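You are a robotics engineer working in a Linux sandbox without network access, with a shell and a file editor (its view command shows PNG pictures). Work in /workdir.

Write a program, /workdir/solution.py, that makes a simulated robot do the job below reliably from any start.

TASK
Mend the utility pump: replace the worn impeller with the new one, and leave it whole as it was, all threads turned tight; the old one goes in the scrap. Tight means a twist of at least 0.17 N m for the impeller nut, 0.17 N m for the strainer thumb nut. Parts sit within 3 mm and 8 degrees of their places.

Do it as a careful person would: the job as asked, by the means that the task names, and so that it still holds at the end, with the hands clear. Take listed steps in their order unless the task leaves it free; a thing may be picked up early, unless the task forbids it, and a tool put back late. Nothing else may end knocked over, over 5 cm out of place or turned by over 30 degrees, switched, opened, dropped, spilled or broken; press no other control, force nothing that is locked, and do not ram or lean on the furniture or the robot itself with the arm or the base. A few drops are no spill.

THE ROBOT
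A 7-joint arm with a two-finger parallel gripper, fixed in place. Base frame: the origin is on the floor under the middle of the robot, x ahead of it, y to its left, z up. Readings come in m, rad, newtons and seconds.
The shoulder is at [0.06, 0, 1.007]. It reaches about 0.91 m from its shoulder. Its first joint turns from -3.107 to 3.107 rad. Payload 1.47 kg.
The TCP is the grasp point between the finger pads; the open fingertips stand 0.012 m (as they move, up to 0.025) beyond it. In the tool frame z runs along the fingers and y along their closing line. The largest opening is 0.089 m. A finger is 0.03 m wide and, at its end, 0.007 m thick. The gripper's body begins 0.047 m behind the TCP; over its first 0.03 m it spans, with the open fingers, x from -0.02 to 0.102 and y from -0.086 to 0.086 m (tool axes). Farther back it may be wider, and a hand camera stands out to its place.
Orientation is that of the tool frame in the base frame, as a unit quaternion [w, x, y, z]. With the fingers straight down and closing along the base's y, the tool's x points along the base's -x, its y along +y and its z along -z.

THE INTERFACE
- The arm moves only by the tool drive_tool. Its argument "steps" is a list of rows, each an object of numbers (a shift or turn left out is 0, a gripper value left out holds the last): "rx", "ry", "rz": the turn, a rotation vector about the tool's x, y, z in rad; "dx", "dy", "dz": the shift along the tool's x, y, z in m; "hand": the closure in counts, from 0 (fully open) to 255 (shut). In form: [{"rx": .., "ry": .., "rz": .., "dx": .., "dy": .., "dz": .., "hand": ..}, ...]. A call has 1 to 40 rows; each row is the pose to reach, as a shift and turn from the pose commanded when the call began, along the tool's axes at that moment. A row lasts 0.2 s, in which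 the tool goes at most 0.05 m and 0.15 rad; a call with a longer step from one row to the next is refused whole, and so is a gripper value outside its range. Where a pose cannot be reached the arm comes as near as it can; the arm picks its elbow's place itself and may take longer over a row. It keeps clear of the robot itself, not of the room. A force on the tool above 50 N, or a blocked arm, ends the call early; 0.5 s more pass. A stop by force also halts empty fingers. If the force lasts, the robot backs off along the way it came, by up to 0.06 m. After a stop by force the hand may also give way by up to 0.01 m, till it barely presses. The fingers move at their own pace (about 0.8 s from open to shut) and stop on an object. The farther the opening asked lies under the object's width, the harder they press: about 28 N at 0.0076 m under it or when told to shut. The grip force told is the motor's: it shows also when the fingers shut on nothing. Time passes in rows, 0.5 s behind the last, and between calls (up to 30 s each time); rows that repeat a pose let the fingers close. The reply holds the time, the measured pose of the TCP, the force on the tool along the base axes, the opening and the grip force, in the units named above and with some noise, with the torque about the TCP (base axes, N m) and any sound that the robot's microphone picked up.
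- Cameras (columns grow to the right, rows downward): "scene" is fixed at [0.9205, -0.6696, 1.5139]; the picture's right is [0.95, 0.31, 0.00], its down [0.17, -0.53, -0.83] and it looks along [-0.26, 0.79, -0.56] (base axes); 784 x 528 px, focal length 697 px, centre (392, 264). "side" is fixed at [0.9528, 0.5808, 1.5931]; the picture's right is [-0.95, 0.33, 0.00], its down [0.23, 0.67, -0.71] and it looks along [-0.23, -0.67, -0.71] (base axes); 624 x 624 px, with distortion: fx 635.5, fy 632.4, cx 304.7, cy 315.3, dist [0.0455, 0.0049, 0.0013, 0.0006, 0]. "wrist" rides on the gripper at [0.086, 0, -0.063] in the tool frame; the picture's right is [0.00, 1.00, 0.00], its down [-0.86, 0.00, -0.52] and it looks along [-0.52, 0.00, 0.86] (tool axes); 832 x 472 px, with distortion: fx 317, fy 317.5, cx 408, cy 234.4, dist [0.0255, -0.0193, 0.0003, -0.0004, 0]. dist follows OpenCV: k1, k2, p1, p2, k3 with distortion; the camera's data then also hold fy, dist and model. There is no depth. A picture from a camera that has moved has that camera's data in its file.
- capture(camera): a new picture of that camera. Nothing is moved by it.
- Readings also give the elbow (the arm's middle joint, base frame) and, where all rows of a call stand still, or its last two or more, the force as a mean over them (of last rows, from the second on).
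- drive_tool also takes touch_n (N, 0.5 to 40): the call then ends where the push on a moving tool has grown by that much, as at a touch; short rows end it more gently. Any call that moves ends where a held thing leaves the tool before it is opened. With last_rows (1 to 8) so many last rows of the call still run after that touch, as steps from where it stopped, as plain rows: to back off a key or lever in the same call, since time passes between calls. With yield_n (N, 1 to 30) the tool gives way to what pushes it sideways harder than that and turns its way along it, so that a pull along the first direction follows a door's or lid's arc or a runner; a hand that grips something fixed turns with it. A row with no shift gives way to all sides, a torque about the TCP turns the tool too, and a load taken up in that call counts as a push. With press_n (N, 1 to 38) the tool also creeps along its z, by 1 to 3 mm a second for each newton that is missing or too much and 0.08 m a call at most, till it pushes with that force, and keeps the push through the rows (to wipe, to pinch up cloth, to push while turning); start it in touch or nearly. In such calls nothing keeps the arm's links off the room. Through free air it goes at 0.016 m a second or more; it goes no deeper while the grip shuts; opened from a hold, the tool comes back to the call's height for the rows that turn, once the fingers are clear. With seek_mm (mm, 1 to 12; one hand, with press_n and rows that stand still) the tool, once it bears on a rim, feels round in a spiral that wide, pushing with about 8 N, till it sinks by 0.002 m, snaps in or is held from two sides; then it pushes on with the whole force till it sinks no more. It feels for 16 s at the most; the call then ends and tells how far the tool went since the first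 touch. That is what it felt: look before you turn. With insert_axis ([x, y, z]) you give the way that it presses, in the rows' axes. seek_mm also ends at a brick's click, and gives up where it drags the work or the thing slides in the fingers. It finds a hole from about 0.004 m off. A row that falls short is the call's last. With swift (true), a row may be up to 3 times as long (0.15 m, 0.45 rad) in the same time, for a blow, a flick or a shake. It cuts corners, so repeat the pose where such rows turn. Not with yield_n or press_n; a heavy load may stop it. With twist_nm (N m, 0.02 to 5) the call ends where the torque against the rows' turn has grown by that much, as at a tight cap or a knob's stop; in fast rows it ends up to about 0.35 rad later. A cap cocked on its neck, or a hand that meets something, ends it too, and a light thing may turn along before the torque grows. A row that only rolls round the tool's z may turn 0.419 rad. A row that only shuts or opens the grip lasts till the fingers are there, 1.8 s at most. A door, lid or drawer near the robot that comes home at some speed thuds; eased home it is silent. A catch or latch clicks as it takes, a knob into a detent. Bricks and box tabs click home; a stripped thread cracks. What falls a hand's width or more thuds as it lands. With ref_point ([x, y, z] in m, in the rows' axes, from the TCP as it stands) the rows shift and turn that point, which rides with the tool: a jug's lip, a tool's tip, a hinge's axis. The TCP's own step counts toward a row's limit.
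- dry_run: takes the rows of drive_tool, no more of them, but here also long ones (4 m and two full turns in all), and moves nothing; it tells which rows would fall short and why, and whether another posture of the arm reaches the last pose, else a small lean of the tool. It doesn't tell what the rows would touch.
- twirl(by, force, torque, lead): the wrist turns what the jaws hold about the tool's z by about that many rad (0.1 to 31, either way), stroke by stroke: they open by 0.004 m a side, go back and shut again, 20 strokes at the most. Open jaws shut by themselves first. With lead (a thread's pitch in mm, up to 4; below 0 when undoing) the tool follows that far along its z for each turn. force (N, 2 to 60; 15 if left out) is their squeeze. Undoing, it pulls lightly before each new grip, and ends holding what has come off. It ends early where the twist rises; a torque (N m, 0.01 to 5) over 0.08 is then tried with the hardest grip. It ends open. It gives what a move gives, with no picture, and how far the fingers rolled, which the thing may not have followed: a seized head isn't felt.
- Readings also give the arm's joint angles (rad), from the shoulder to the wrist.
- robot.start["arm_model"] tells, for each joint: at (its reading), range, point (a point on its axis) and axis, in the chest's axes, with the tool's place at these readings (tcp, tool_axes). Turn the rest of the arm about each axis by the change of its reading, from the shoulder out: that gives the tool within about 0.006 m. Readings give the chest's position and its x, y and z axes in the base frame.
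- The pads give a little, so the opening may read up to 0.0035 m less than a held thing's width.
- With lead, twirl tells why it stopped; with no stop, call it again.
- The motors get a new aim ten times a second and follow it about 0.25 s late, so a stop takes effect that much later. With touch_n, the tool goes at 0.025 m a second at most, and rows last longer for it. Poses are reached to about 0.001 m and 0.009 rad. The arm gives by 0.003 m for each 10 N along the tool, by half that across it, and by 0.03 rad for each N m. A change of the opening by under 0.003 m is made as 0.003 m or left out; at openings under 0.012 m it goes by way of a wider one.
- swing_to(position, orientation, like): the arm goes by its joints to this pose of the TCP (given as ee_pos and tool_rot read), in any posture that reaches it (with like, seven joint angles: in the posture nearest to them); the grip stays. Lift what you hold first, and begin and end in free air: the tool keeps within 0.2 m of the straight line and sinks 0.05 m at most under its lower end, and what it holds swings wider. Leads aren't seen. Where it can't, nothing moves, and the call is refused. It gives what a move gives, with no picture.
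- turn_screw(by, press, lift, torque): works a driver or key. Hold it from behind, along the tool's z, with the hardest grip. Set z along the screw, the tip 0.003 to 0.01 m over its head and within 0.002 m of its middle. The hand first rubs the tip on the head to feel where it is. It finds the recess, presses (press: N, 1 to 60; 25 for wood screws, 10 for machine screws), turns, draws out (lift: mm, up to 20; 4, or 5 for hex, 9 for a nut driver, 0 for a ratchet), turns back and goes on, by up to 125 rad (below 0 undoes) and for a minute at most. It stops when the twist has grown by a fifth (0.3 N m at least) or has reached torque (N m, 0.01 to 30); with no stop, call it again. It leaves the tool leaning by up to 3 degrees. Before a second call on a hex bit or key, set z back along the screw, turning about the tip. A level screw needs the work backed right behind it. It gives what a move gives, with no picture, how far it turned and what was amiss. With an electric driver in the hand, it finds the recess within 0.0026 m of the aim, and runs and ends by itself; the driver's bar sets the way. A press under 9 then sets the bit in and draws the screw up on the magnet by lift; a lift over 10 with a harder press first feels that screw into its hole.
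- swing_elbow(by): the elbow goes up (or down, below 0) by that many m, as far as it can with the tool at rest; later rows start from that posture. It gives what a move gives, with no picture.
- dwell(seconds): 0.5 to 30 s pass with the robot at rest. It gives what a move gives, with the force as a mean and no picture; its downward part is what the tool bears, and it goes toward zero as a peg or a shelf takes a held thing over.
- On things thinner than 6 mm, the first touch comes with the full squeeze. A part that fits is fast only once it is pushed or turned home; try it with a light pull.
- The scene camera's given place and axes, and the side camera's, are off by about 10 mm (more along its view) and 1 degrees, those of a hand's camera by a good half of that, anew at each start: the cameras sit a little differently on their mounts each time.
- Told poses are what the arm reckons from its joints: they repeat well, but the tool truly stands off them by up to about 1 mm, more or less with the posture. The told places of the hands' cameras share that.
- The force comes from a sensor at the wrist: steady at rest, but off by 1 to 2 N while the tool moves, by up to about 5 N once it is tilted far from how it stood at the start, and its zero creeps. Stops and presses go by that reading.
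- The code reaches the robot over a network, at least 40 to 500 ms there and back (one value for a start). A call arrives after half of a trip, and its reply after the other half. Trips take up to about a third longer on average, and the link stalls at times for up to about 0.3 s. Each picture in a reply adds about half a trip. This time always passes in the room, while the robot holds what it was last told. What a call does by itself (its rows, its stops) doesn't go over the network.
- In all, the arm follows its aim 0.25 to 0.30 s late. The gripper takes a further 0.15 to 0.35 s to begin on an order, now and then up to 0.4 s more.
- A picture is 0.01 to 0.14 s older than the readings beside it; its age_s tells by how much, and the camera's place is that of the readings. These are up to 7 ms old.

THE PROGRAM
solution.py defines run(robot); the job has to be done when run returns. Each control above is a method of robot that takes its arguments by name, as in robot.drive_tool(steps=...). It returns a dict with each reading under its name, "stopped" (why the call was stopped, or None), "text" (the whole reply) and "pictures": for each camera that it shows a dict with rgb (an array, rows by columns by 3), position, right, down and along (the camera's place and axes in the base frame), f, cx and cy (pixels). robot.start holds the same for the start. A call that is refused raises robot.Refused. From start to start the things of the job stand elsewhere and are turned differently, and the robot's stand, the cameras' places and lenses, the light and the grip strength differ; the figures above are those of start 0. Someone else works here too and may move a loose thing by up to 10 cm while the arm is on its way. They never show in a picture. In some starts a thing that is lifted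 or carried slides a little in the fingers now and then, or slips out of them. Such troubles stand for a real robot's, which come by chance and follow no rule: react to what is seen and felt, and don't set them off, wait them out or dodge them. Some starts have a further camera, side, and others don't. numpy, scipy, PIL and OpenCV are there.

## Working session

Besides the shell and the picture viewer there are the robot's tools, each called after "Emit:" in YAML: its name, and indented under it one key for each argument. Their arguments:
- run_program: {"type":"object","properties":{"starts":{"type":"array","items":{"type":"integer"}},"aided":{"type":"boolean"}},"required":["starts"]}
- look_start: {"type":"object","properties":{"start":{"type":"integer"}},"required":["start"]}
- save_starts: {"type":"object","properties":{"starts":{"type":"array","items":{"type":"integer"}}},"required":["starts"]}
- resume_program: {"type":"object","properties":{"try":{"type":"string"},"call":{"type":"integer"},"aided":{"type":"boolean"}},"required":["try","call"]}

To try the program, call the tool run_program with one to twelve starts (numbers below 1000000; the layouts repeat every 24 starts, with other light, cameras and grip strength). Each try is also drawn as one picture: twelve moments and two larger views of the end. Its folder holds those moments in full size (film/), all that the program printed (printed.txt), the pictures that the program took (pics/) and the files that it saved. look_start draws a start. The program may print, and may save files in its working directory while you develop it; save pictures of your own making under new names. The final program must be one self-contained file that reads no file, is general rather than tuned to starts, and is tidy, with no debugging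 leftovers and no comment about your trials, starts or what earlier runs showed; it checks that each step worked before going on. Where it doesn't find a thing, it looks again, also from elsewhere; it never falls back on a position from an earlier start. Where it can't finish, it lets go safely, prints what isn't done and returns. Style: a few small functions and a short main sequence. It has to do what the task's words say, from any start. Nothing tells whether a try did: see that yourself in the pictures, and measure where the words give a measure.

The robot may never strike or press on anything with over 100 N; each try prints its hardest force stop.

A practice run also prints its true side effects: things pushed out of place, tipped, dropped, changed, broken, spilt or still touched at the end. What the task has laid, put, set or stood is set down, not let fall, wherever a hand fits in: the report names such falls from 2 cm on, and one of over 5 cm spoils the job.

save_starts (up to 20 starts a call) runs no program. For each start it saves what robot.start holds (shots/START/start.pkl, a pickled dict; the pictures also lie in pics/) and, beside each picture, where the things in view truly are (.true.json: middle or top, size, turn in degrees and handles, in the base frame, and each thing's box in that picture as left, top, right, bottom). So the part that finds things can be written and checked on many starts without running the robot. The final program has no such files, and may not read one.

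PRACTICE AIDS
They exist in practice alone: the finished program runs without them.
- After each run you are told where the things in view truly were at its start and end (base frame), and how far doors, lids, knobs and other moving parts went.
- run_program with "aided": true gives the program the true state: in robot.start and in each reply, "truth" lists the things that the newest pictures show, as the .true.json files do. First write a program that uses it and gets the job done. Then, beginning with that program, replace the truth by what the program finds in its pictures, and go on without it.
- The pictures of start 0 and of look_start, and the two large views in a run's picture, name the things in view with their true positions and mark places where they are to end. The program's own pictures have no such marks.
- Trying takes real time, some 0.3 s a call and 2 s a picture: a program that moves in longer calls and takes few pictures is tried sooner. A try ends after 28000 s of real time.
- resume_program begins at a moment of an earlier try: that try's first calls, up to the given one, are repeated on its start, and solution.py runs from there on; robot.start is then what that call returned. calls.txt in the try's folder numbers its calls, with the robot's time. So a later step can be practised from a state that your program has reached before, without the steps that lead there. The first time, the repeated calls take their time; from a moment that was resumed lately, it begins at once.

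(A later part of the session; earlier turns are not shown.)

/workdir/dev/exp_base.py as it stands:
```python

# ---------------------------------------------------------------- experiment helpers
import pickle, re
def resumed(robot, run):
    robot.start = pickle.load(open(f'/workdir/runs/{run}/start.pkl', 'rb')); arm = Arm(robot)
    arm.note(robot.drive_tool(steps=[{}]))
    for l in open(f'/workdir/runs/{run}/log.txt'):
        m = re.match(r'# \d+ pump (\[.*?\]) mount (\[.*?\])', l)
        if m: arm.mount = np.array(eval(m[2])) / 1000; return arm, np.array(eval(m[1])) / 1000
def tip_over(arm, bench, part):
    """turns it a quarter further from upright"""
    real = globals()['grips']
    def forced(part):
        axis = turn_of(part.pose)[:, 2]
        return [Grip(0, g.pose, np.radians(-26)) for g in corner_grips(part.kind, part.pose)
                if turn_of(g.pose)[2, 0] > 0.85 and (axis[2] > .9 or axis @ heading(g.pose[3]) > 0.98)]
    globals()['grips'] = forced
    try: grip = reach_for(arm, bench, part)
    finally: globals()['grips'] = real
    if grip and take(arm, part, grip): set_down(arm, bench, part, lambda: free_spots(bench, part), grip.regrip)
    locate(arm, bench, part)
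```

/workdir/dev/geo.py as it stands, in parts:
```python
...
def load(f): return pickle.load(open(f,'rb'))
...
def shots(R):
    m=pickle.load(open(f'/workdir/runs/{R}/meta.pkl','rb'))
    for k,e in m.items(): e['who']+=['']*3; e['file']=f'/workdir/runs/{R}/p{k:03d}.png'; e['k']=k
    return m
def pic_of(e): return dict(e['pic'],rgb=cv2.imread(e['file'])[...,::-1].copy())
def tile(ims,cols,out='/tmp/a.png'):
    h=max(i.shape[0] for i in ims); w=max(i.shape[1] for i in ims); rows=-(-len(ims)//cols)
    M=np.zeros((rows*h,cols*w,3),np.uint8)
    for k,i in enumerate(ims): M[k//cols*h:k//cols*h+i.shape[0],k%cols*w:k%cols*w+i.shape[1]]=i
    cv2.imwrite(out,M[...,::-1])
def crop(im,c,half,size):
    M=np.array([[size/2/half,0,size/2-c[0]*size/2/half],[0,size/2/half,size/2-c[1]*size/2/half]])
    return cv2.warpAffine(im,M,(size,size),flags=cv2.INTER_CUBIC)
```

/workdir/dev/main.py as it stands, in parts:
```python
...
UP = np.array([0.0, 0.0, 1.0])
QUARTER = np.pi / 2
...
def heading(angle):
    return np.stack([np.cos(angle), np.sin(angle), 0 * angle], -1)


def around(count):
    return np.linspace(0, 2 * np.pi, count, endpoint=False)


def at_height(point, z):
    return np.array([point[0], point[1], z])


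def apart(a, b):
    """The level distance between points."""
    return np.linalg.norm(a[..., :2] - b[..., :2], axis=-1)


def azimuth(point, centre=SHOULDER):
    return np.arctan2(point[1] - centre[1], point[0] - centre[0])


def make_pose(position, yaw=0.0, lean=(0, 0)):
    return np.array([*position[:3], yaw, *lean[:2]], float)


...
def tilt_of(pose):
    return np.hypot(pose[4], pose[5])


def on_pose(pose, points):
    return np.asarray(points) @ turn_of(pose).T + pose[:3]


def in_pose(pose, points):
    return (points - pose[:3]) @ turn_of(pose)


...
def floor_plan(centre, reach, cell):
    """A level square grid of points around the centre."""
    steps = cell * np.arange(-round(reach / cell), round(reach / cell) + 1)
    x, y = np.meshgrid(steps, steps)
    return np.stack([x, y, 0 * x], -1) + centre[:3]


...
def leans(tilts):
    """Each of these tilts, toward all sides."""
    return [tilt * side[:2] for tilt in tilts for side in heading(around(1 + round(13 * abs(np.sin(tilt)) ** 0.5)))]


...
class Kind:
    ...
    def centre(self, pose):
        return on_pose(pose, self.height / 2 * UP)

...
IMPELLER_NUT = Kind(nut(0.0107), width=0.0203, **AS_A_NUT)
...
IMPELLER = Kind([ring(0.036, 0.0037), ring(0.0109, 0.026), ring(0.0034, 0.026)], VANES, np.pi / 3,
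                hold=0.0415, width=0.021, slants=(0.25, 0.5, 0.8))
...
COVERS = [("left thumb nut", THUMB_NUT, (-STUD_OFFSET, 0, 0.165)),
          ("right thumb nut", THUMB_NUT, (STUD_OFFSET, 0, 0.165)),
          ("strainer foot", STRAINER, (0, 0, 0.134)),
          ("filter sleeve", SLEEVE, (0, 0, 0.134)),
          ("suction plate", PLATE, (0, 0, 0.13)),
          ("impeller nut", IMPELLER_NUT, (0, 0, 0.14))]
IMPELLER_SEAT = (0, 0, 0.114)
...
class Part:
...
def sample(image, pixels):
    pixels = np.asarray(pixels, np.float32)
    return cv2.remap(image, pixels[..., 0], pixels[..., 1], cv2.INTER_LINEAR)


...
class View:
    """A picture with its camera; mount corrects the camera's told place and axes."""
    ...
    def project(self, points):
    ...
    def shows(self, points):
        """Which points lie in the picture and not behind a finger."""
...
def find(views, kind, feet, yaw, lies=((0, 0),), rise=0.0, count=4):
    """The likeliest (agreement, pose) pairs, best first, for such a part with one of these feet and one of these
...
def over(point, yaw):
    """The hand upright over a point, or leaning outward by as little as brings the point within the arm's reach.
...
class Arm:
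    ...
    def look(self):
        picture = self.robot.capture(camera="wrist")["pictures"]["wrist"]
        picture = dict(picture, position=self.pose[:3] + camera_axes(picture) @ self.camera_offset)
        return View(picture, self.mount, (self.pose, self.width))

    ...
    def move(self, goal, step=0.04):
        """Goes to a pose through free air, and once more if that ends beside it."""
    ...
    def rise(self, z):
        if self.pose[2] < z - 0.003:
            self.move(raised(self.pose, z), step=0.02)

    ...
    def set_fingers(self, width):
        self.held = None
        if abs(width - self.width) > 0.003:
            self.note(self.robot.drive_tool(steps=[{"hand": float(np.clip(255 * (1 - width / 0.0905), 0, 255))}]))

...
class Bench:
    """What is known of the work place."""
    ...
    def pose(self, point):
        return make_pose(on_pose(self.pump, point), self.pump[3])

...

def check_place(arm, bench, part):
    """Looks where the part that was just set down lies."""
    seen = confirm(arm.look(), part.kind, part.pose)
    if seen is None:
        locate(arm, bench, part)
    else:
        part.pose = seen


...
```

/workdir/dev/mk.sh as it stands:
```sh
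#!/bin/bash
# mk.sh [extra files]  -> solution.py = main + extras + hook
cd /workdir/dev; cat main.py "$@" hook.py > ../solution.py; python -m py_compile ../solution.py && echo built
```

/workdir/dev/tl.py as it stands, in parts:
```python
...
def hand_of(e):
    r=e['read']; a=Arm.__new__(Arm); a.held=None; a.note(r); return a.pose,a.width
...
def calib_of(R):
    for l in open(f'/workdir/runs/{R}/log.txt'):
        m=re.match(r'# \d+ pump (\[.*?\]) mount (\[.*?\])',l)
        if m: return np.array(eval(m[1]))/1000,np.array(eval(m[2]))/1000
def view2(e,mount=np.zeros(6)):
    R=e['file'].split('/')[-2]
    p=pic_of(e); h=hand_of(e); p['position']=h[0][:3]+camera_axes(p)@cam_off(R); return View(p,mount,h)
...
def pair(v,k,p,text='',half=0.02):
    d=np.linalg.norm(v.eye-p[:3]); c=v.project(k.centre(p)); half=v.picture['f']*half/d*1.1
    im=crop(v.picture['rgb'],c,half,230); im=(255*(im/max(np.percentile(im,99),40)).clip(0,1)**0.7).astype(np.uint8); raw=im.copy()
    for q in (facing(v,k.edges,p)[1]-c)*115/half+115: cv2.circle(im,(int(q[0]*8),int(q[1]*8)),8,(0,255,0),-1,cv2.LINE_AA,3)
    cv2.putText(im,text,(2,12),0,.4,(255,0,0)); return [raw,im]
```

```bash
cd /workdir; grep "^139 " runs/017_start27/log.txt | cut -c1-900; grep "^13[78] " runs/017_start27/log.txt | grep -o "joint angles.*"; cat > dev/exp2.py <<'EOF'
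import os
def bench_from(run, n, pump):
    M = pickle.load(open(f'/workdir/runs/{run}/meta.pkl', 'rb')); T = {}
    for k in sorted(M):
        if k <= n:
            for t in M[k]['truth'] or []:
                T.setdefault(t['name'], {})
                key = t['name'] if t['name'] != 'strainer thumb nut' else None
                if key: T[key] = t
            nuts = [t for t in M[k]['truth'] or [] if t['name'] == 'strainer thumb nut']
            if len(nuts) == 2: T['left'], T['right'] = nuts
    bench = Bench(pump)
    names = ['left', 'right', 'strainer foot', 'inlet filter sleeve', 'suction plate', 'impeller nut', 'worn impeller', 'new impeller']
    for key, (name, kind, seat) in zip(names, COVERS + [(n, IMPELLER, IMPELLER_SEAT) for n in names[-2:]]):
        t = T[key]; bench.parts.append(Part(name, kind, bench.pose(seat), make_pose(np.array(t['centre']) - kind.height / 2 * UP, np.radians(t['yaw']))))
    bench.tray = make_pose(at_height(T['scrap']['top'], pump[2]), np.radians(T['scrap']['yaw']))
    for k in sorted(M):
        if M[k]['who'][:2] == ['look', 'survey']:
            e = M[k]; p = dict(e['pic'], rgb=cv2.imread(f'/workdir/runs/{run}/p{k:03d}.png')[..., ::-1].copy()); bench.views.append(View(p))
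    return bench
def tell(arm, bench, name):
    for t in SPY.truth or []:
        if t['name'] == name:
            c = in_pose(bench.pump, np.array(t['centre'])); print('  lies', np.round(c * 1000).tolist(), 'r %.0f' % (1000 * np.hypot(*c[:2])), 'tilt', t['tilt']); return
    print('  not in view')
def run(robot):
    rng = np.random.default_rng(int.from_bytes(os.urandom(4), 'little'))
    arm, pump = resumed(robot, '017_start27')
    bench = bench_from('017_start27', 136, pump); part = bench.parts[5]
    arm.held, arm.load = part, make_pose(-0.026 * UP, -QUARTER)
    share, z = rng.uniform(0, 1), rng.choice([0.192, 0.238])
    print('drop at %.2f %.3f' % (share, z))
    arm.rise(pump[2] + z)
    arm.move(over(on_pose(pump, (0, -0.056 * share, z)), arm.pose[3]))
    arm.set_fingers(0.03); arm.rise(pump[2] + 0.3); arm.look(); tell(arm, bench, 'impeller nut')
EOF
cd dev; ./mk.sh exp_base.py exp2.py
```

```text
139 drive_tool [impeller nut] drive<move<travel<set_down<park  :: t: 815.0 | ee_pos: [0.5246, 0.3538, 0.9331] | tool_rot: [0.0, 0.834, 0.551, -0.001] | force: [0.5, 0.0, -0.5] | torque: [-0.01, 0.08, 0.04] | grip_width: 0.0205 | grip_force: 26.1 | joint angles: [0.389, 0.428, 0.319, 1.595, -0.145, 1.143, -0.422]
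joint angles: [0.195, 0.719, 0.717, 1.285, -0.464, 1.311, -2.854]
built
```

Emit:
resume_program:
  try: "017_start27"
  call: 136
  aided: true

```text
start 27: the program crashed; ended at 810 s after 1 calls; force stops 0; side effects: su shaft nut is still touched; picture: runs/018_start27/film.png
truly, at the start (base frame, m): new impeller middle [0.457, 0.277, 0.753], turned 26.0 degrees; suction plate middle [0.559, 0.389, 0.881], turned -45.0 degrees; strainer foot middle [0.559, 0.389, 0.897], turned -45.0 degrees; strainer thumb nut middle [0.519, 0.429, 0.912], turned -45.0 degrees; strainer thumb nut middle [0.598, 0.349, 0.912], turned -45.0 degrees; scrap top [0.624, 0.173, 0.744], turned -109.0 degrees
truly, at the end (base frame, m): new impeller middle [0.457, 0.277, 0.753], turned 26.0 degrees; suction plate middle [0.426, 0.574, 0.751], turned -45.0 degrees; inlet filter sleeve middle [0.389, 0.35, 0.752], turned -45.0 degrees; strainer foot middle [0.303, 0.452, 0.763], turned -45.0 degrees; impeller nut middle [0.559, 0.389, 0.898], turned 125.0 degrees; strainer thumb nut middle [0.419, 0.423, 0.747], turned 30.0 degrees; strainer thumb nut middle [0.528, 0.231, 0.747], turned -60.0 degrees; worn impeller middle [0.559, 0.389, 0.867], turned -45.0 degrees; scrap top [0.624, 0.173, 0.744], turned -109.0 degrees; pump leaflet middle [0.817, 0.414, 0.873], turned -50.0 degrees; scrap tray middle [0.624, 0.173, 0.752], turned -109.0 degrees

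real 1 s, cpu 1 s
Traceback (most recent call last):
  File "solution.py", line 1308, in run
    try: _run(SPY)
         ~~~~^^^^^
  File "solution.py", line 1234, in run
    bench = bench_from('017_start27', 136, pump); part = bench.parts[5]
  File "solution.py", line 1220, in bench_from
    t = T[key]; bench.parts.append(Part(name, kind, bench.pose(seat), make_pose(np.array(t['centre']) - kind.height / 2 * UP, np.radians(t['yaw']))))
        ~^^^^^
KeyError: 'impeller nut'
```

```bash
cd /workdir/dev; sed -i "s/bench_from('017_start27', 136, pump); part = bench.parts\[5\]/bench_from('017_start27', 145, pump); part = bench.parts[5]; part.pose = part.seat/; /T.setdefault(t\['name'\], {})/d" exp2.py; ./mk.sh exp_base.py exp2.py
```

```text
built
```

Emit:
resume_program:
  try: "017_start27"
  call: 136
  aided: true

```text
start 27: the program ran to its end; ended at 816 s after 6 calls; force stops 0; side effects: none; picture: runs/019_start27/film.png
truly, at the start (base frame, m): new impeller middle [0.457, 0.277, 0.753], turned 26.0 degrees; suction plate middle [0.559, 0.389, 0.881], turned -45.0 degrees; strainer foot middle [0.559, 0.389, 0.897], turned -45.0 degrees; strainer thumb nut middle [0.519, 0.429, 0.912], turned -45.0 degrees; strainer thumb nut middle [0.598, 0.349, 0.912], turned -45.0 degrees; scrap top [0.624, 0.173, 0.744], turned -109.0 degrees
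truly, at the end (base frame, m): new impeller middle [0.457, 0.277, 0.753], turned 26.0 degrees; suction plate middle [0.426, 0.574, 0.751], turned -45.0 degrees; inlet filter sleeve middle [0.389, 0.35, 0.752], turned -45.0 degrees; strainer foot middle [0.303, 0.452, 0.763], turned -45.0 degrees; impeller nut middle [0.587, 0.375, 0.867], turned -155.0 degrees; strainer thumb nut middle [0.419, 0.423, 0.747], turned 30.0 degrees; strainer thumb nut middle [0.528, 0.231, 0.747], turned -60.0 degrees; worn impeller middle [0.559, 0.389, 0.868], turned -22.0 degrees; scrap top [0.624, 0.173, 0.744], turned -109.0 degrees; pump leaflet middle [0.817, 0.414, 0.873], turned -50.0 degrees; scrap tray middle [0.624, 0.173, 0.752], turned -109.0 degrees
drop at 0.67 0.238
  lies [29.0, 10.0, 127.0] r 31 tilt 88

real 8 s, cpu 1 s
```

Emit:
resume_program:
  try: "017_start27"
  call: 136
  aided: true

```text
start 27: the program ran to its end; ended at 815 s after 6 calls; force stops 0; side effects: none; picture: runs/020_start27/film.png
truly, at the start (base frame, m): new impeller middle [0.457, 0.277, 0.753], turned 26.0 degrees; suction plate middle [0.559, 0.389, 0.881], turned -45.0 degrees; strainer foot middle [0.559, 0.389, 0.897], turned -45.0 degrees; strainer thumb nut middle [0.519, 0.429, 0.912], turned -45.0 degrees; strainer thumb nut middle [0.598, 0.349, 0.912], turned -45.0 degrees; scrap top [0.624, 0.173, 0.744], turned -109.0 degrees
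truly, at the end (base frame, m): new impeller middle [0.457, 0.277, 0.753], turned 26.0 degrees; suction plate middle [0.426, 0.574, 0.751], turned -45.0 degrees; inlet filter sleeve middle [0.389, 0.35, 0.752], turned -45.0 degrees; strainer foot middle [0.303, 0.452, 0.763], turned -45.0 degrees; impeller nut middle [0.556, 0.356, 0.867], turned 91.0 degrees; strainer thumb nut middle [0.419, 0.423, 0.747], turned 30.0 degrees; strainer thumb nut middle [0.528, 0.231, 0.747], turned -60.0 degrees; worn impeller middle [0.559, 0.389, 0.868], turned -23.0 degrees; scrap top [0.624, 0.173, 0.744], turned -109.0 degrees; pump leaflet middle [0.817, 0.414, 0.873], turned -50.0 degrees; scrap tray middle [0.624, 0.173, 0.752], turned -109.0 degrees
drop at 0.70 0.192
  lies [21.0, -25.0, 127.0] r 32 tilt 139

real 7 s, cpu 1 s
```

Emit:
resume_program:
  try: "017_start27"
  call: 136
  aided: true

```text
start 27: the program ran to its end; ended at 816 s after 6 calls; force stops 0; side effects: none; picture: runs/021_start27/film.png
truly, at the start (base frame, m): new impeller middle [0.457, 0.277, 0.753], turned 26.0 degrees; suction plate middle [0.559, 0.389, 0.881], turned -45.0 degrees; strainer foot middle [0.559, 0.389, 0.897], turned -45.0 degrees; strainer thumb nut middle [0.519, 0.429, 0.912], turned -45.0 degrees; strainer thumb nut middle [0.598, 0.349, 0.912], turned -45.0 degrees; scrap top [0.624, 0.173, 0.744], turned -109.0 degrees
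truly, at the end (base frame, m): new impeller middle [0.457, 0.277, 0.753], turned 26.0 degrees; suction plate middle [0.426, 0.574, 0.751], turned -45.0 degrees; inlet filter sleeve middle [0.389, 0.35, 0.752], turned -45.0 degrees; strainer foot middle [0.303, 0.452, 0.763], turned -45.0 degrees; impeller nut middle [0.58, 0.275, 0.747], turned -88.0 degrees; strainer thumb nut middle [0.419, 0.423, 0.747], turned 30.0 degrees; strainer thumb nut middle [0.528, 0.231, 0.747], turned -60.0 degrees; worn impeller middle [0.559, 0.389, 0.867], turned -45.0 degrees; scrap top [0.624, 0.171, 0.744], turned -109.0 degrees; scrap tray middle [0.624, 0.171, 0.752], turned -109.0 degrees; pump leaflet middle [0.817, 0.414, 0.873], turned -50.0 degrees
drop at 0.80 0.238
  lies [95.0, -65.0, 7.0] r 115 tilt 0
4 heard:  []
real 7 s, cpu 1 s
```

Emit:
resume_program:
  try: "017_start27"
  call: 136
  aided: true

```text
start 27: the program ran to its end; ended at 816 s after 6 calls; force stops 0; side effects: none; picture: runs/022_start27/film.png
truly, at the start (base frame, m): new impeller middle [0.457, 0.277, 0.753], turned 26.0 degrees; suction plate middle [0.559, 0.389, 0.881], turned -45.0 degrees; strainer foot middle [0.559, 0.389, 0.897], turned -45.0 degrees; strainer thumb nut middle [0.519, 0.429, 0.912], turned -45.0 degrees; strainer thumb nut middle [0.598, 0.349, 0.912], turned -45.0 degrees; scrap top [0.624, 0.173, 0.744], turned -109.0 degrees
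truly, at the end (base frame, m): new impeller middle [0.457, 0.277, 0.753], turned 26.0 degrees; suction plate middle [0.426, 0.574, 0.751], turned -45.0 degrees; inlet filter sleeve middle [0.389, 0.35, 0.752], turned -45.0 degrees; strainer foot middle [0.303, 0.452, 0.763], turned -45.0 degrees; impeller nut middle [0.575, 0.34, 0.877], turned 47.0 degrees; strainer thumb nut middle [0.419, 0.423, 0.747], turned 30.0 degrees; strainer thumb nut middle [0.528, 0.231, 0.747], turned -60.0 degrees; worn impeller middle [0.559, 0.389, 0.867], turned -45.0 degrees; scrap top [0.624, 0.173, 0.744], turned -109.0 degrees; scrap tray middle [0.624, 0.173, 0.752], turned -109.0 degrees; pump leaflet middle [0.817, 0.414, 0.873], turned -50.0 degrees
drop at 0.77 0.192
  lies [46.0, -23.0, 137.0] r 51 tilt 180

real 8 s, cpu 1 s
```

Emit:
resume_program:
  try: "017_start27"
  call: 136
  aided: true

```text
start 27: the program ran to its end; ended at 816 s after 6 calls; force stops 0; side effects: none; picture: runs/023_start27/film.png
truly, at the start (base frame, m): new impeller middle [0.457, 0.277, 0.753], turned 26.0 degrees; suction plate middle [0.559, 0.389, 0.881], turned -45.0 degrees; strainer foot middle [0.559, 0.389, 0.897], turned -45.0 degrees; strainer thumb nut middle [0.519, 0.429, 0.912], turned -45.0 degrees; strainer thumb nut middle [0.598, 0.349, 0.912], turned -45.0 degrees; scrap top [0.624, 0.173, 0.744], turned -109.0 degrees
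truly, at the end (base frame, m): 
drop at 0.91 0.238
  not in view

real 9 s, cpu 1 s
```

Emit:
resume_program:
  try: "017_start27"
  call: 136
  aided: true

```text
start 27: the program ran to its end; ended at 816 s after 6 calls; force stops 0; side effects: none; picture: runs/024_start27/film.png
truly, at the start (base frame, m): new impeller middle [0.457, 0.277, 0.753], turned 26.0 degrees; suction plate middle [0.559, 0.389, 0.881], turned -45.0 degrees; strainer foot middle [0.559, 0.389, 0.897], turned -45.0 degrees; strainer thumb nut middle [0.519, 0.429, 0.912], turned -45.0 degrees; strainer thumb nut middle [0.598, 0.349, 0.912], turned -45.0 degrees; scrap top [0.624, 0.173, 0.744], turned -109.0 degrees
truly, at the end (base frame, m): new impeller middle [0.457, 0.277, 0.753], turned 26.0 degrees; suction plate middle [0.426, 0.574, 0.751], turned -45.0 degrees; inlet filter sleeve middle [0.389, 0.35, 0.752], turned -45.0 degrees; strainer foot middle [0.303, 0.452, 0.763], turned -45.0 degrees; impeller nut middle [0.568, 0.359, 0.867], turned 161.0 degrees; strainer thumb nut middle [0.419, 0.423, 0.747], turned 30.0 degrees; strainer thumb nut middle [0.528, 0.231, 0.747], turned -60.0 degrees; worn impeller middle [0.559, 0.389, 0.868], turned -13.0 degrees; scrap top [0.624, 0.173, 0.744], turned -109.0 degrees; pump leaflet middle [0.817, 0.414, 0.873], turned -50.0 degrees; scrap tray middle [0.624, 0.173, 0.752], turned -109.0 degrees
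drop at 0.67 0.238
  lies [27.0, -14.0, 127.0] r 31 tilt 87

real 8 s, cpu 1 s
```

Emit:
resume_program:
  try: "017_start27"
  call: 136
  aided: true

```text
start 27: the program ran to its end; ended at 816 s after 6 calls; force stops 0; side effects: none; picture: runs/025_start27/film.png
truly, at the start (base frame, m): new impeller middle [0.457, 0.277, 0.753], turned 26.0 degrees; suction plate middle [0.559, 0.389, 0.881], turned -45.0 degrees; strainer foot middle [0.559, 0.389, 0.897], turned -45.0 degrees; strainer thumb nut middle [0.519, 0.429, 0.912], turned -45.0 degrees; strainer thumb nut middle [0.598, 0.349, 0.912], turned -45.0 degrees; scrap top [0.624, 0.173, 0.744], turned -109.0 degrees
truly, at the end (base frame, m): 
drop at 0.09 0.238
  not in view

real 9 s, cpu 1 s
```

```bash
cd /workdir/dev; python - <<'EOF'
from tl import *
ims=[]
pump,mount=calib_of('017_start27')
for R in ('019','020','024','022','023','025'):
    M=shots(R+'_start27'); e=M[max(M)]; p=pic_of(e); v=View(p,mount)
    c=v.project(on_pose(pump,(0,0,.13))); ims.append(crop(p['rgb'],c,70,400))
M=shots('017_start46'); pump,mount=calib_of('017_start46')
for n in (365,367,369):
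    e=M[n]; v=view2(e,mount); c=v.project(on_pose(pump,(0,0,.13))); ims.append(crop(v.picture['rgb'],c,120,400))
tile(ims,3)
EOF
```

```text
Traceback (most recent call last):
  File "<stdin>", line 9, in <module>
KeyError: 365
```

View /tmp/a.png

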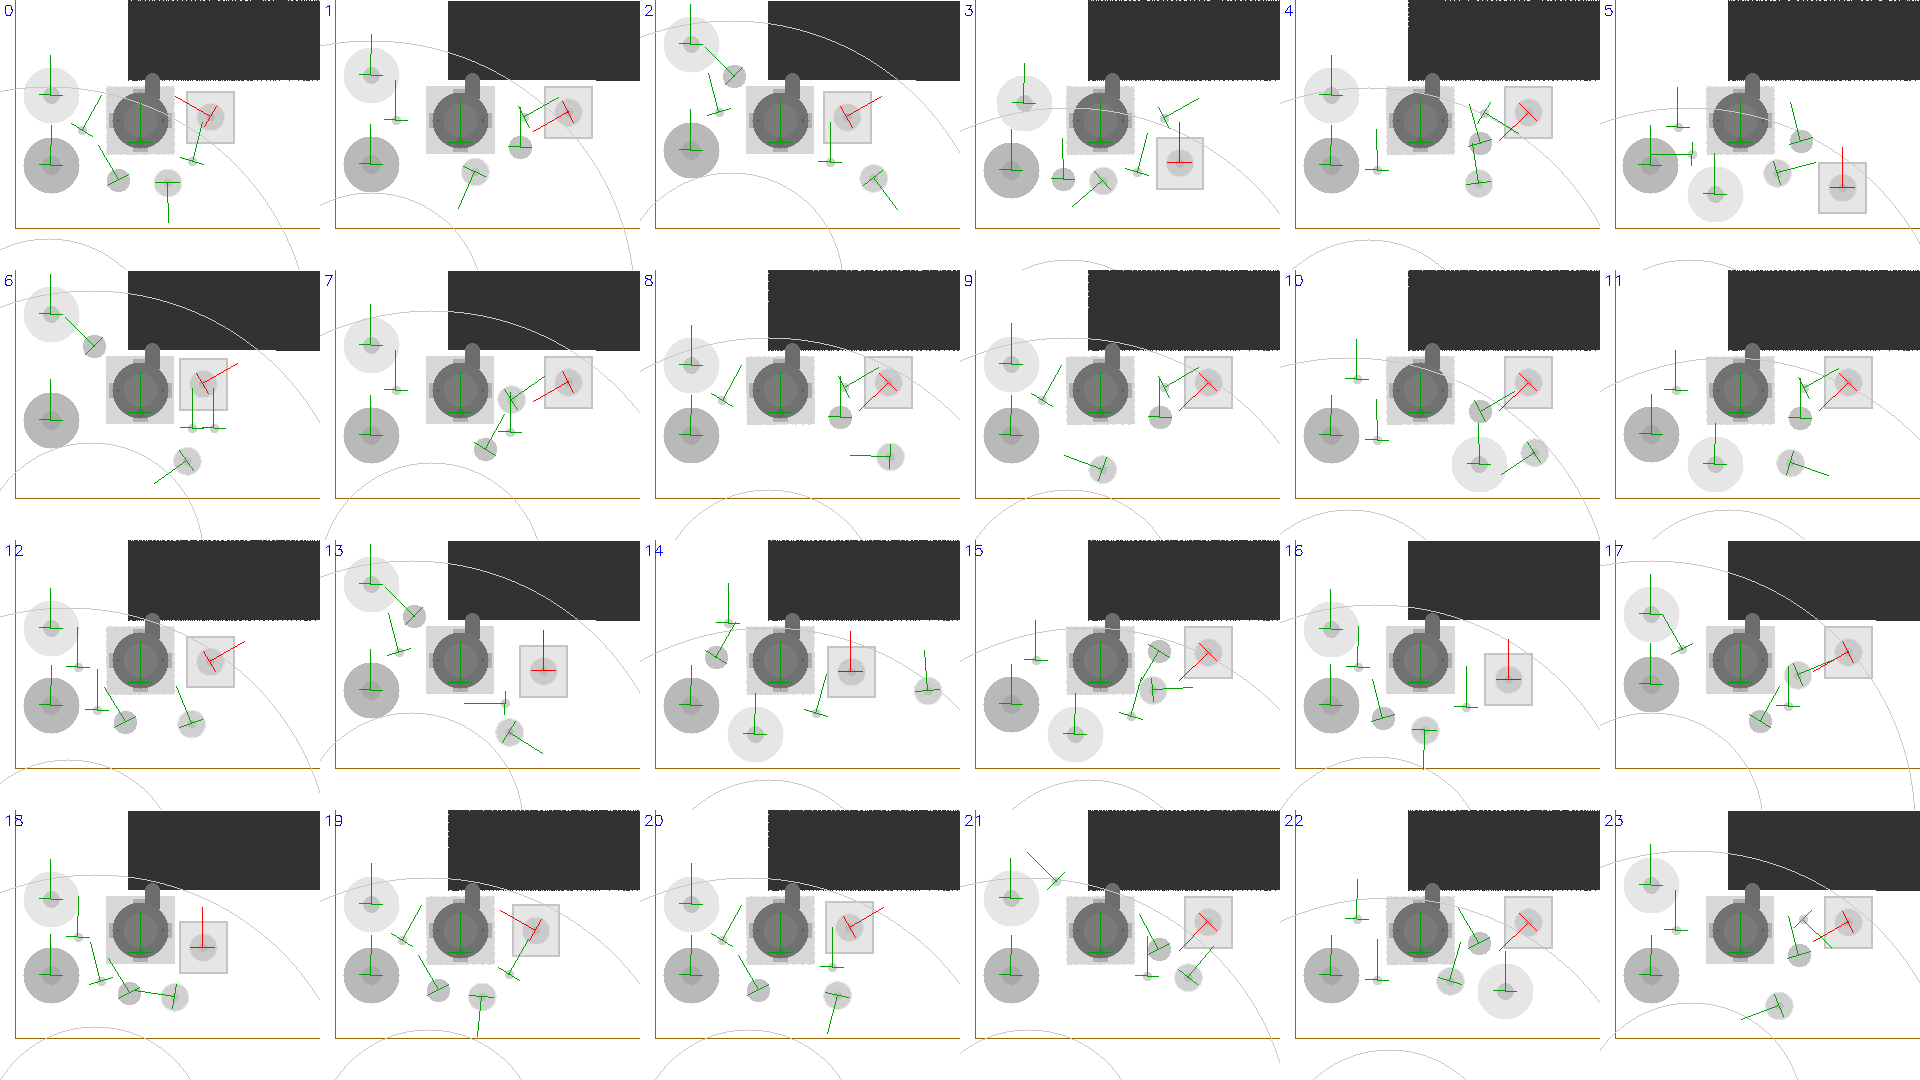

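```bash
cd /workdir/dev; python - <<'EOF'
from tl import *
ims=[]
pump,mount=calib_of('017_start27')
for R in ('019','020','024','022','023','025'):
    M=shots(R+'_start27'); e=M[max(M)]; p=pic_of(e); v=View(p,mount)
    c=v.project(on_pose(pump,(0,0,.13))); ims.append(crop(p['rgb'],c,70,400))
M=shots('017_start46'); pump,mount=calib_of('017_start46')
for n in [k for k in M if k<=369][-3:]:
    e=M[n]; v=view2(e,mount); c=v.project(on_pose(pump,(0,0,.13))); ims.append(crop(v.picture['rgb'],c,120,400))
tile(ims,3,'/tmp/b.png')
EOF
```

```text
(no output)
```

View /tmp/b.png

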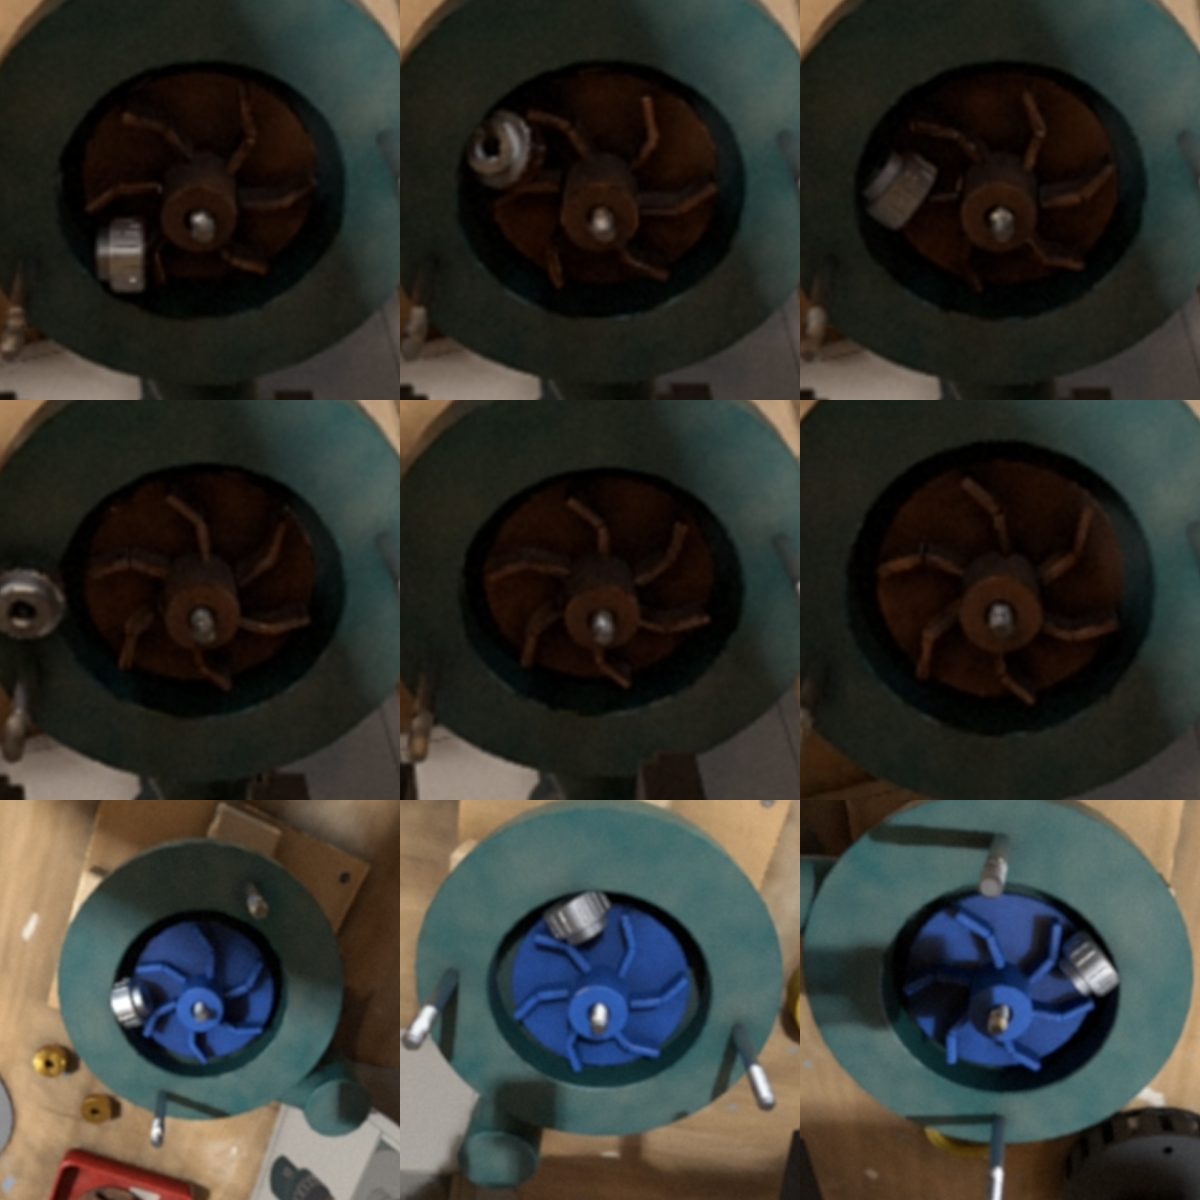

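```bash
cd /workdir/dev; tail -4 ../runs/019_start27/calls.txt; cat > t_hol.py <<'EOF'
from tl import *
def test(views,pump,truth,label):
    t0=time.time()
    feet=floor_plan(on_pose(pump,(0,0,0.1177)),0.04,0.0015).reshape(-1,3); feet=feet[abs(apart(feet,pump)-0.028)<0.008]
    k=IMPELLER_NUT
    fits=find(views,k,feet,0,leans(k.rests+k.slants),rise=0.002,count=12)
    T=[t for t in truth if t['name']=='impeller nut']
    print(label,'true',(in_pose(pump,np.array(T[0]['centre']))*1e3).round(),T[0]['tilt'] if T else None) if T else print(label,'none')
    for s,p in fits[:4]: print('    %.2f'%s,(in_pose(pump,k.centre(p))*1e3).round(1),'t%.0f'%np.degrees(tilt_of(p)))
    print('   %.1fs'%(time.time()-t0))
    return [im for v in views for im in pair(v,k,fits[0][1])]
ims=[]
pump,mount=calib_of('017_start27')
for R in ('019','020','024','022','023','025'):
    M=shots(R+'_start27'); e=M[max(M)]; p=pic_of(e); v=View(p,mount,hand_of(e))
    ims+=test([v],pump,e['truth'],R)
M=shots('017_start46'); pump,mount=calib_of('017_start46')
for last in (213,369,389):
    ks=[k for k in M if k<=last][-3:]
    ims+=test([view2(M[n],mount) for n in ks],pump,M[ks[-1]]['truth'],'46 %d'%last)
tile(ims,6,'/tmp/b.png')
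EOF
python t_hol.py
```

```text
139 812.8 s drive_tool
140 814.0 s drive_tool
141 815.4 s drive_tool
142 815.5 s capture
019 true [ 29.  10. 127.] 88
    0.60 [ 25.9  10.3 129.8] t88
    0.45 [ 29.4  10.6 129.1] t168
    0.44 [ 30.   10.9 128.7] t167
    0.38 [ 31.5  14.4 124.5] t180
   0.3s
020 true [ 21. -25. 127.] 139
    0.52 [ 19.9 -25.7 129.8] t139
    0.49 [ 20.7 -25.4 130.4] t135
    0.47 [ 19.7 -24.3 128.3] t39
    0.46 [ 18.9 -25.  129.2] t37
   0.3s
024 true [ 27. -14. 127.] 87
    0.44 [ 27.6 -18.8 129.7] t32
    0.43 [ 28.  -17.8 129.3] t31
    0.41 [ 27.4  -9.9 125.4] t180
    0.40 [ 27.8 -15.2 128.7] t146
   0.3s
022 true [ 46. -23. 137.] 180
    0.48 [ 16.6 -19.9 145.4] t13
    0.40 [ 18.9 -11.6 136.3] t34
    0.38 [ 18.7  -8.9 129.7] t143
    0.37 [ 21.5  -9.8 130.9] t139
   0.3s
023 none
    0.37 [-19.1 -24.5 129.8] t143
    0.36 [-20.1 -21.4 128.9] t52
    0.36 [-18.6 -24.9 128.4] t148
    0.36 [-18.6 -22.5 128.8] t48
   0.3s
025 none
    0.42 [ 21.4 -11.3 124.3] t0
    0.38 [-18.9   7.2 129.5] t39
    0.35 [ 22.6  -8.5 128.5] t36
    0.35 [ 20.9 -10.5 132.4] t19
   0.3s
46 213 true [ 13. -31. 127.] 98
    0.33 [ 14.7 -29.2 131.2] t141
    0.32 [ 15.6 -30.9 130. ] t142
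    0.31 [ -4.3  27.7 129.5] t30
    0.29 [ 12.9 -30.1 128.9] t34
   0.7s
46 369 true [ 13. -31. 127.] 98
    0.34 [ 12.9 -32.4 125.3] t180
    0.33 [ 14.3 -31.4 128.9] t145
    0.32 [ 15.3 -30.9 128. ] t94
    0.30 [ 14.8 -29.5 129.8] t145
   0.7s
46 389 true [ 13. -31. 127.] 98
    0.36 [ 14.  -30.7 128. ] t96
    0.35 [ 14.8 -30.1 128.4] t29
    0.33 [ 15.2 -30.5 129.2] t37
    0.31 [ 15.  -30.5 130.7] t148
   0.6s
```

View /tmp/b.png

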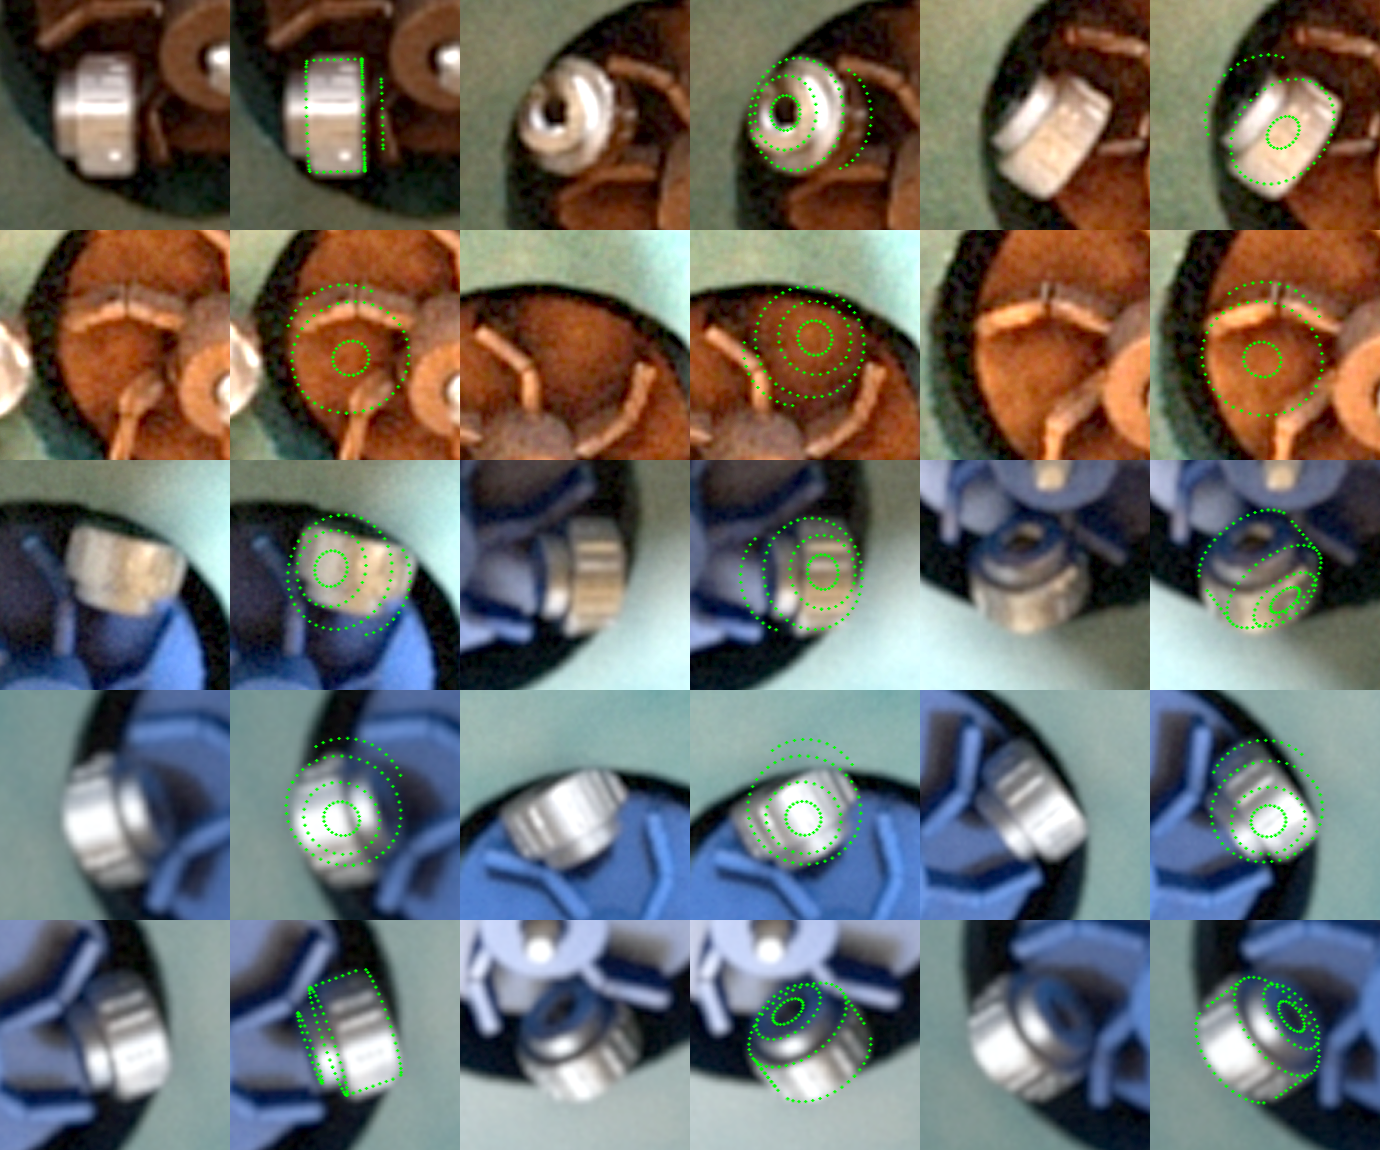

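```bash
cd /workdir/dev; cat > t_hol2.py <<'EOF'
from tl import *
ang=around(90)
def shine(v,pump):
    patches=on_pose(pump,(0,0,0.13))+0.031*heading(ang)[:,None]+floor_plan(0*UP,0.005,0.00125).reshape(-1,3)
    s=sample(v.tones.min(-1),v.project(patches)).mean(1); return s-np.median(s), v.shows(patches).mean()
def rep(label,vs,pump,truth):
    S=[shine(v,pump) for v in vs]; m=np.mean([s for s,_ in S],0)
    T=[t for t in truth or [] if t['name']=='impeller nut']; tr=''
    if T:
        c=np.array(T[0]['centre']); tr='true r %.0f az %.0f'%(1e3*apart(c,pump),np.degrees(azimuth(c,pump))%360)
    w=np.maximum(m-m.max()/2,0); az=azimuth(w@heading(ang),UP)
    print(label,'max %.2f az %.0f centroid %.0f'%(m.max(),np.degrees(ang[m.argmax()]),np.degrees(az)%360),['%.2f'%s.max() for s,_ in S],'shown %.2f'%min(f for _,f in S),tr)
pump,mount=calib_of('017_start27')
for R in ('019','020','024','022','023','025'):
    M=shots(R+'_start27'); e=M[max(M)]; rep(R,[View(pic_of(e),mount,hand_of(e))],pump,e['truth'])
M=shots('017_start46'); pump,mount=calib_of('017_start46')
for last in (213,369,389,413):
    ks=[k for k in M if k<=last][-3:]; rep('46 %d'%last,[view2(M[n],mount) for n in ks],pump,M[ks[-1]]['truth'])
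for R in sorted(g.split('/')[-1] for g in glob.glob('/workdir/runs/01[37]_*')):
    M=shots(R); pump,mount=calib_of(R)
    for e in M.values():
        if (e['part']=='new impeller' and 'is_seen' in e['who']) or (e['part']=='impeller nut' and 'check_place' in e['who'] and R[:3]=='017'):
            rep(R+' '+e['part'][:3],[view2(e,mount)],pump,e['truth'])
EOF
python t_hol2.py
```

```text
019 max 1.75 az 328 centroid 331 ['1.75'] shown 1.00 true r 31 az 335
020 max 1.43 az 260 centroid 262 ['1.43'] shown 1.00 true r 32 az 265
024 max 1.34 az 284 centroid 288 ['1.34'] shown 1.00 true r 31 az 287
022 max 0.18 az 100 centroid 127 ['0.18'] shown 1.00 true r 51 az 288
023 max 0.21 az 100 centroid 199 ['0.21'] shown 1.00 
025 max 0.44 az 148 centroid 139 ['0.44'] shown 1.00 
46 213 max 0.74 az 248 centroid 249 ['1.12', '0.81', '0.46'] shown 1.00 true r 34 az 248
46 369 max 1.14 az 248 centroid 248 ['0.96', '1.10', '1.40'] shown 1.00 true r 34 az 248
46 389 max 0.58 az 116 centroid 107 ['0.93', '1.03', '0.58'] shown 1.00 true r 34 az 248
46 413 max 0.60 az 248 centroid 177 ['1.00', '0.70', '1.08'] shown 1.00 true r 34 az 248
013_start24 new max 0.93 az 28 centroid 21 ['0.93'] shown 1.00 true r 342 az 173
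013_start28 new max 0.40 az 108 centroid 101 ['0.40'] shown 1.00 true r 343 az 173
013_start29 new max 0.54 az 12 centroid 45 ['0.54'] shown 1.00 true r 323 az 183
013_start30 new max 1.22 az 324 centroid 304 ['1.22'] shown 1.00 true r 292 az 217
013_start31 new max 1.33 az 68 centroid 70 ['1.33'] shown 1.00 true r 294 az 66
013_start34 new max 0.57 az 8 centroid 38 ['0.57'] shown 1.00 true r 342 az 173
013_start37 new max 1.26 az 328 centroid 307 ['1.26'] shown 1.00 true r 300 az 217
013_start39 new max 1.24 az 116 centroid 112 ['1.24'] shown 1.00 true r 340 az 173
013_start41 new max 0.98 az 68 centroid 5 ['0.98'] shown 1.00 
013_start45 new max 0.96 az 324 centroid 26 ['0.96'] shown 1.00 true r 342 az 172
017_start27 imp max 0.08 az 28 centroid 30 ['0.08'] shown 1.00 true r 55 az 224
017_start27 new max 0.44 az 104 centroid 76 ['0.44'] shown 1.00 true r 55 az 224
017_start28 imp max 0.11 az 100 centroid 73 ['0.11'] shown 0.99 true r 56 az 224
017_start28 new max 0.97 az 324 centroid 322 ['0.97'] shown 1.00 true r 56 az 224
017_start29 imp max 1.04 az 24 centroid 26 ['1.04'] shown 1.00 true r 56 az 226
017_start29 new max 0.58 az 12 centroid 44 ['0.58'] shown 1.00 true r 56 az 226
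017_start32 imp max 0.15 az 32 centroid 18 ['0.15'] shown 1.00 true r 57 az 224
017_start32 new max 1.18 az 112 centroid 110 ['1.18'] shown 1.00 true r 57 az 224
017_start33 imp max 0.12 az 324 centroid 5 ['0.12'] shown 1.00 true r 55 az 224
017_start33 new max 0.81 az 128 centroid 126 ['0.81'] shown 1.00 true r 55 az 224
017_start34 imp max 1.25 az 320 centroid 324 ['1.25'] shown 1.00 true r 55 az 223
017_start35 imp max 0.21 az 28 centroid 34 ['0.21'] shown 1.00 true r 55 az 225
017_start35 new max 1.15 az 120 centroid 118 ['1.15'] shown 1.00 true r 55 az 225
017_start36 imp max 1.07 az 320 centroid 325 ['1.07'] shown 1.00 true r 57 az 226
017_start36 new max 1.29 az 324 centroid 325 ['1.29'] shown 1.00 true r 57 az 226
017_start38 imp max 0.18 az 32 centroid 35 ['0.18'] shown 1.00 true r 58 az 224
017_start38 new max 0.88 az 124 centroid 123 ['0.88'] shown 1.00 true r 58 az 224
017_start41 imp max 0.70 az 272 centroid 280 ['0.70'] shown 1.00 true r 54 az 180
017_start41 new max 0.90 az 68 centroid 359 ['0.90'] shown 1.00 true r 54 az 180
017_start42 imp max 0.78 az 4 centroid 5 ['0.78'] shown 0.96 true r 57 az 270
017_start42 new max 0.56 az 172 centroid 190 ['0.56'] shown 1.00 true r 57 az 270
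017_start46 imp max 0.21 az 328 centroid 340 ['0.21'] shown 1.00 true r 56 az 225
017_start46 new max 0.31 az 4 centroid 341 ['0.31'] shown 1.00 true r 56 az 225
```

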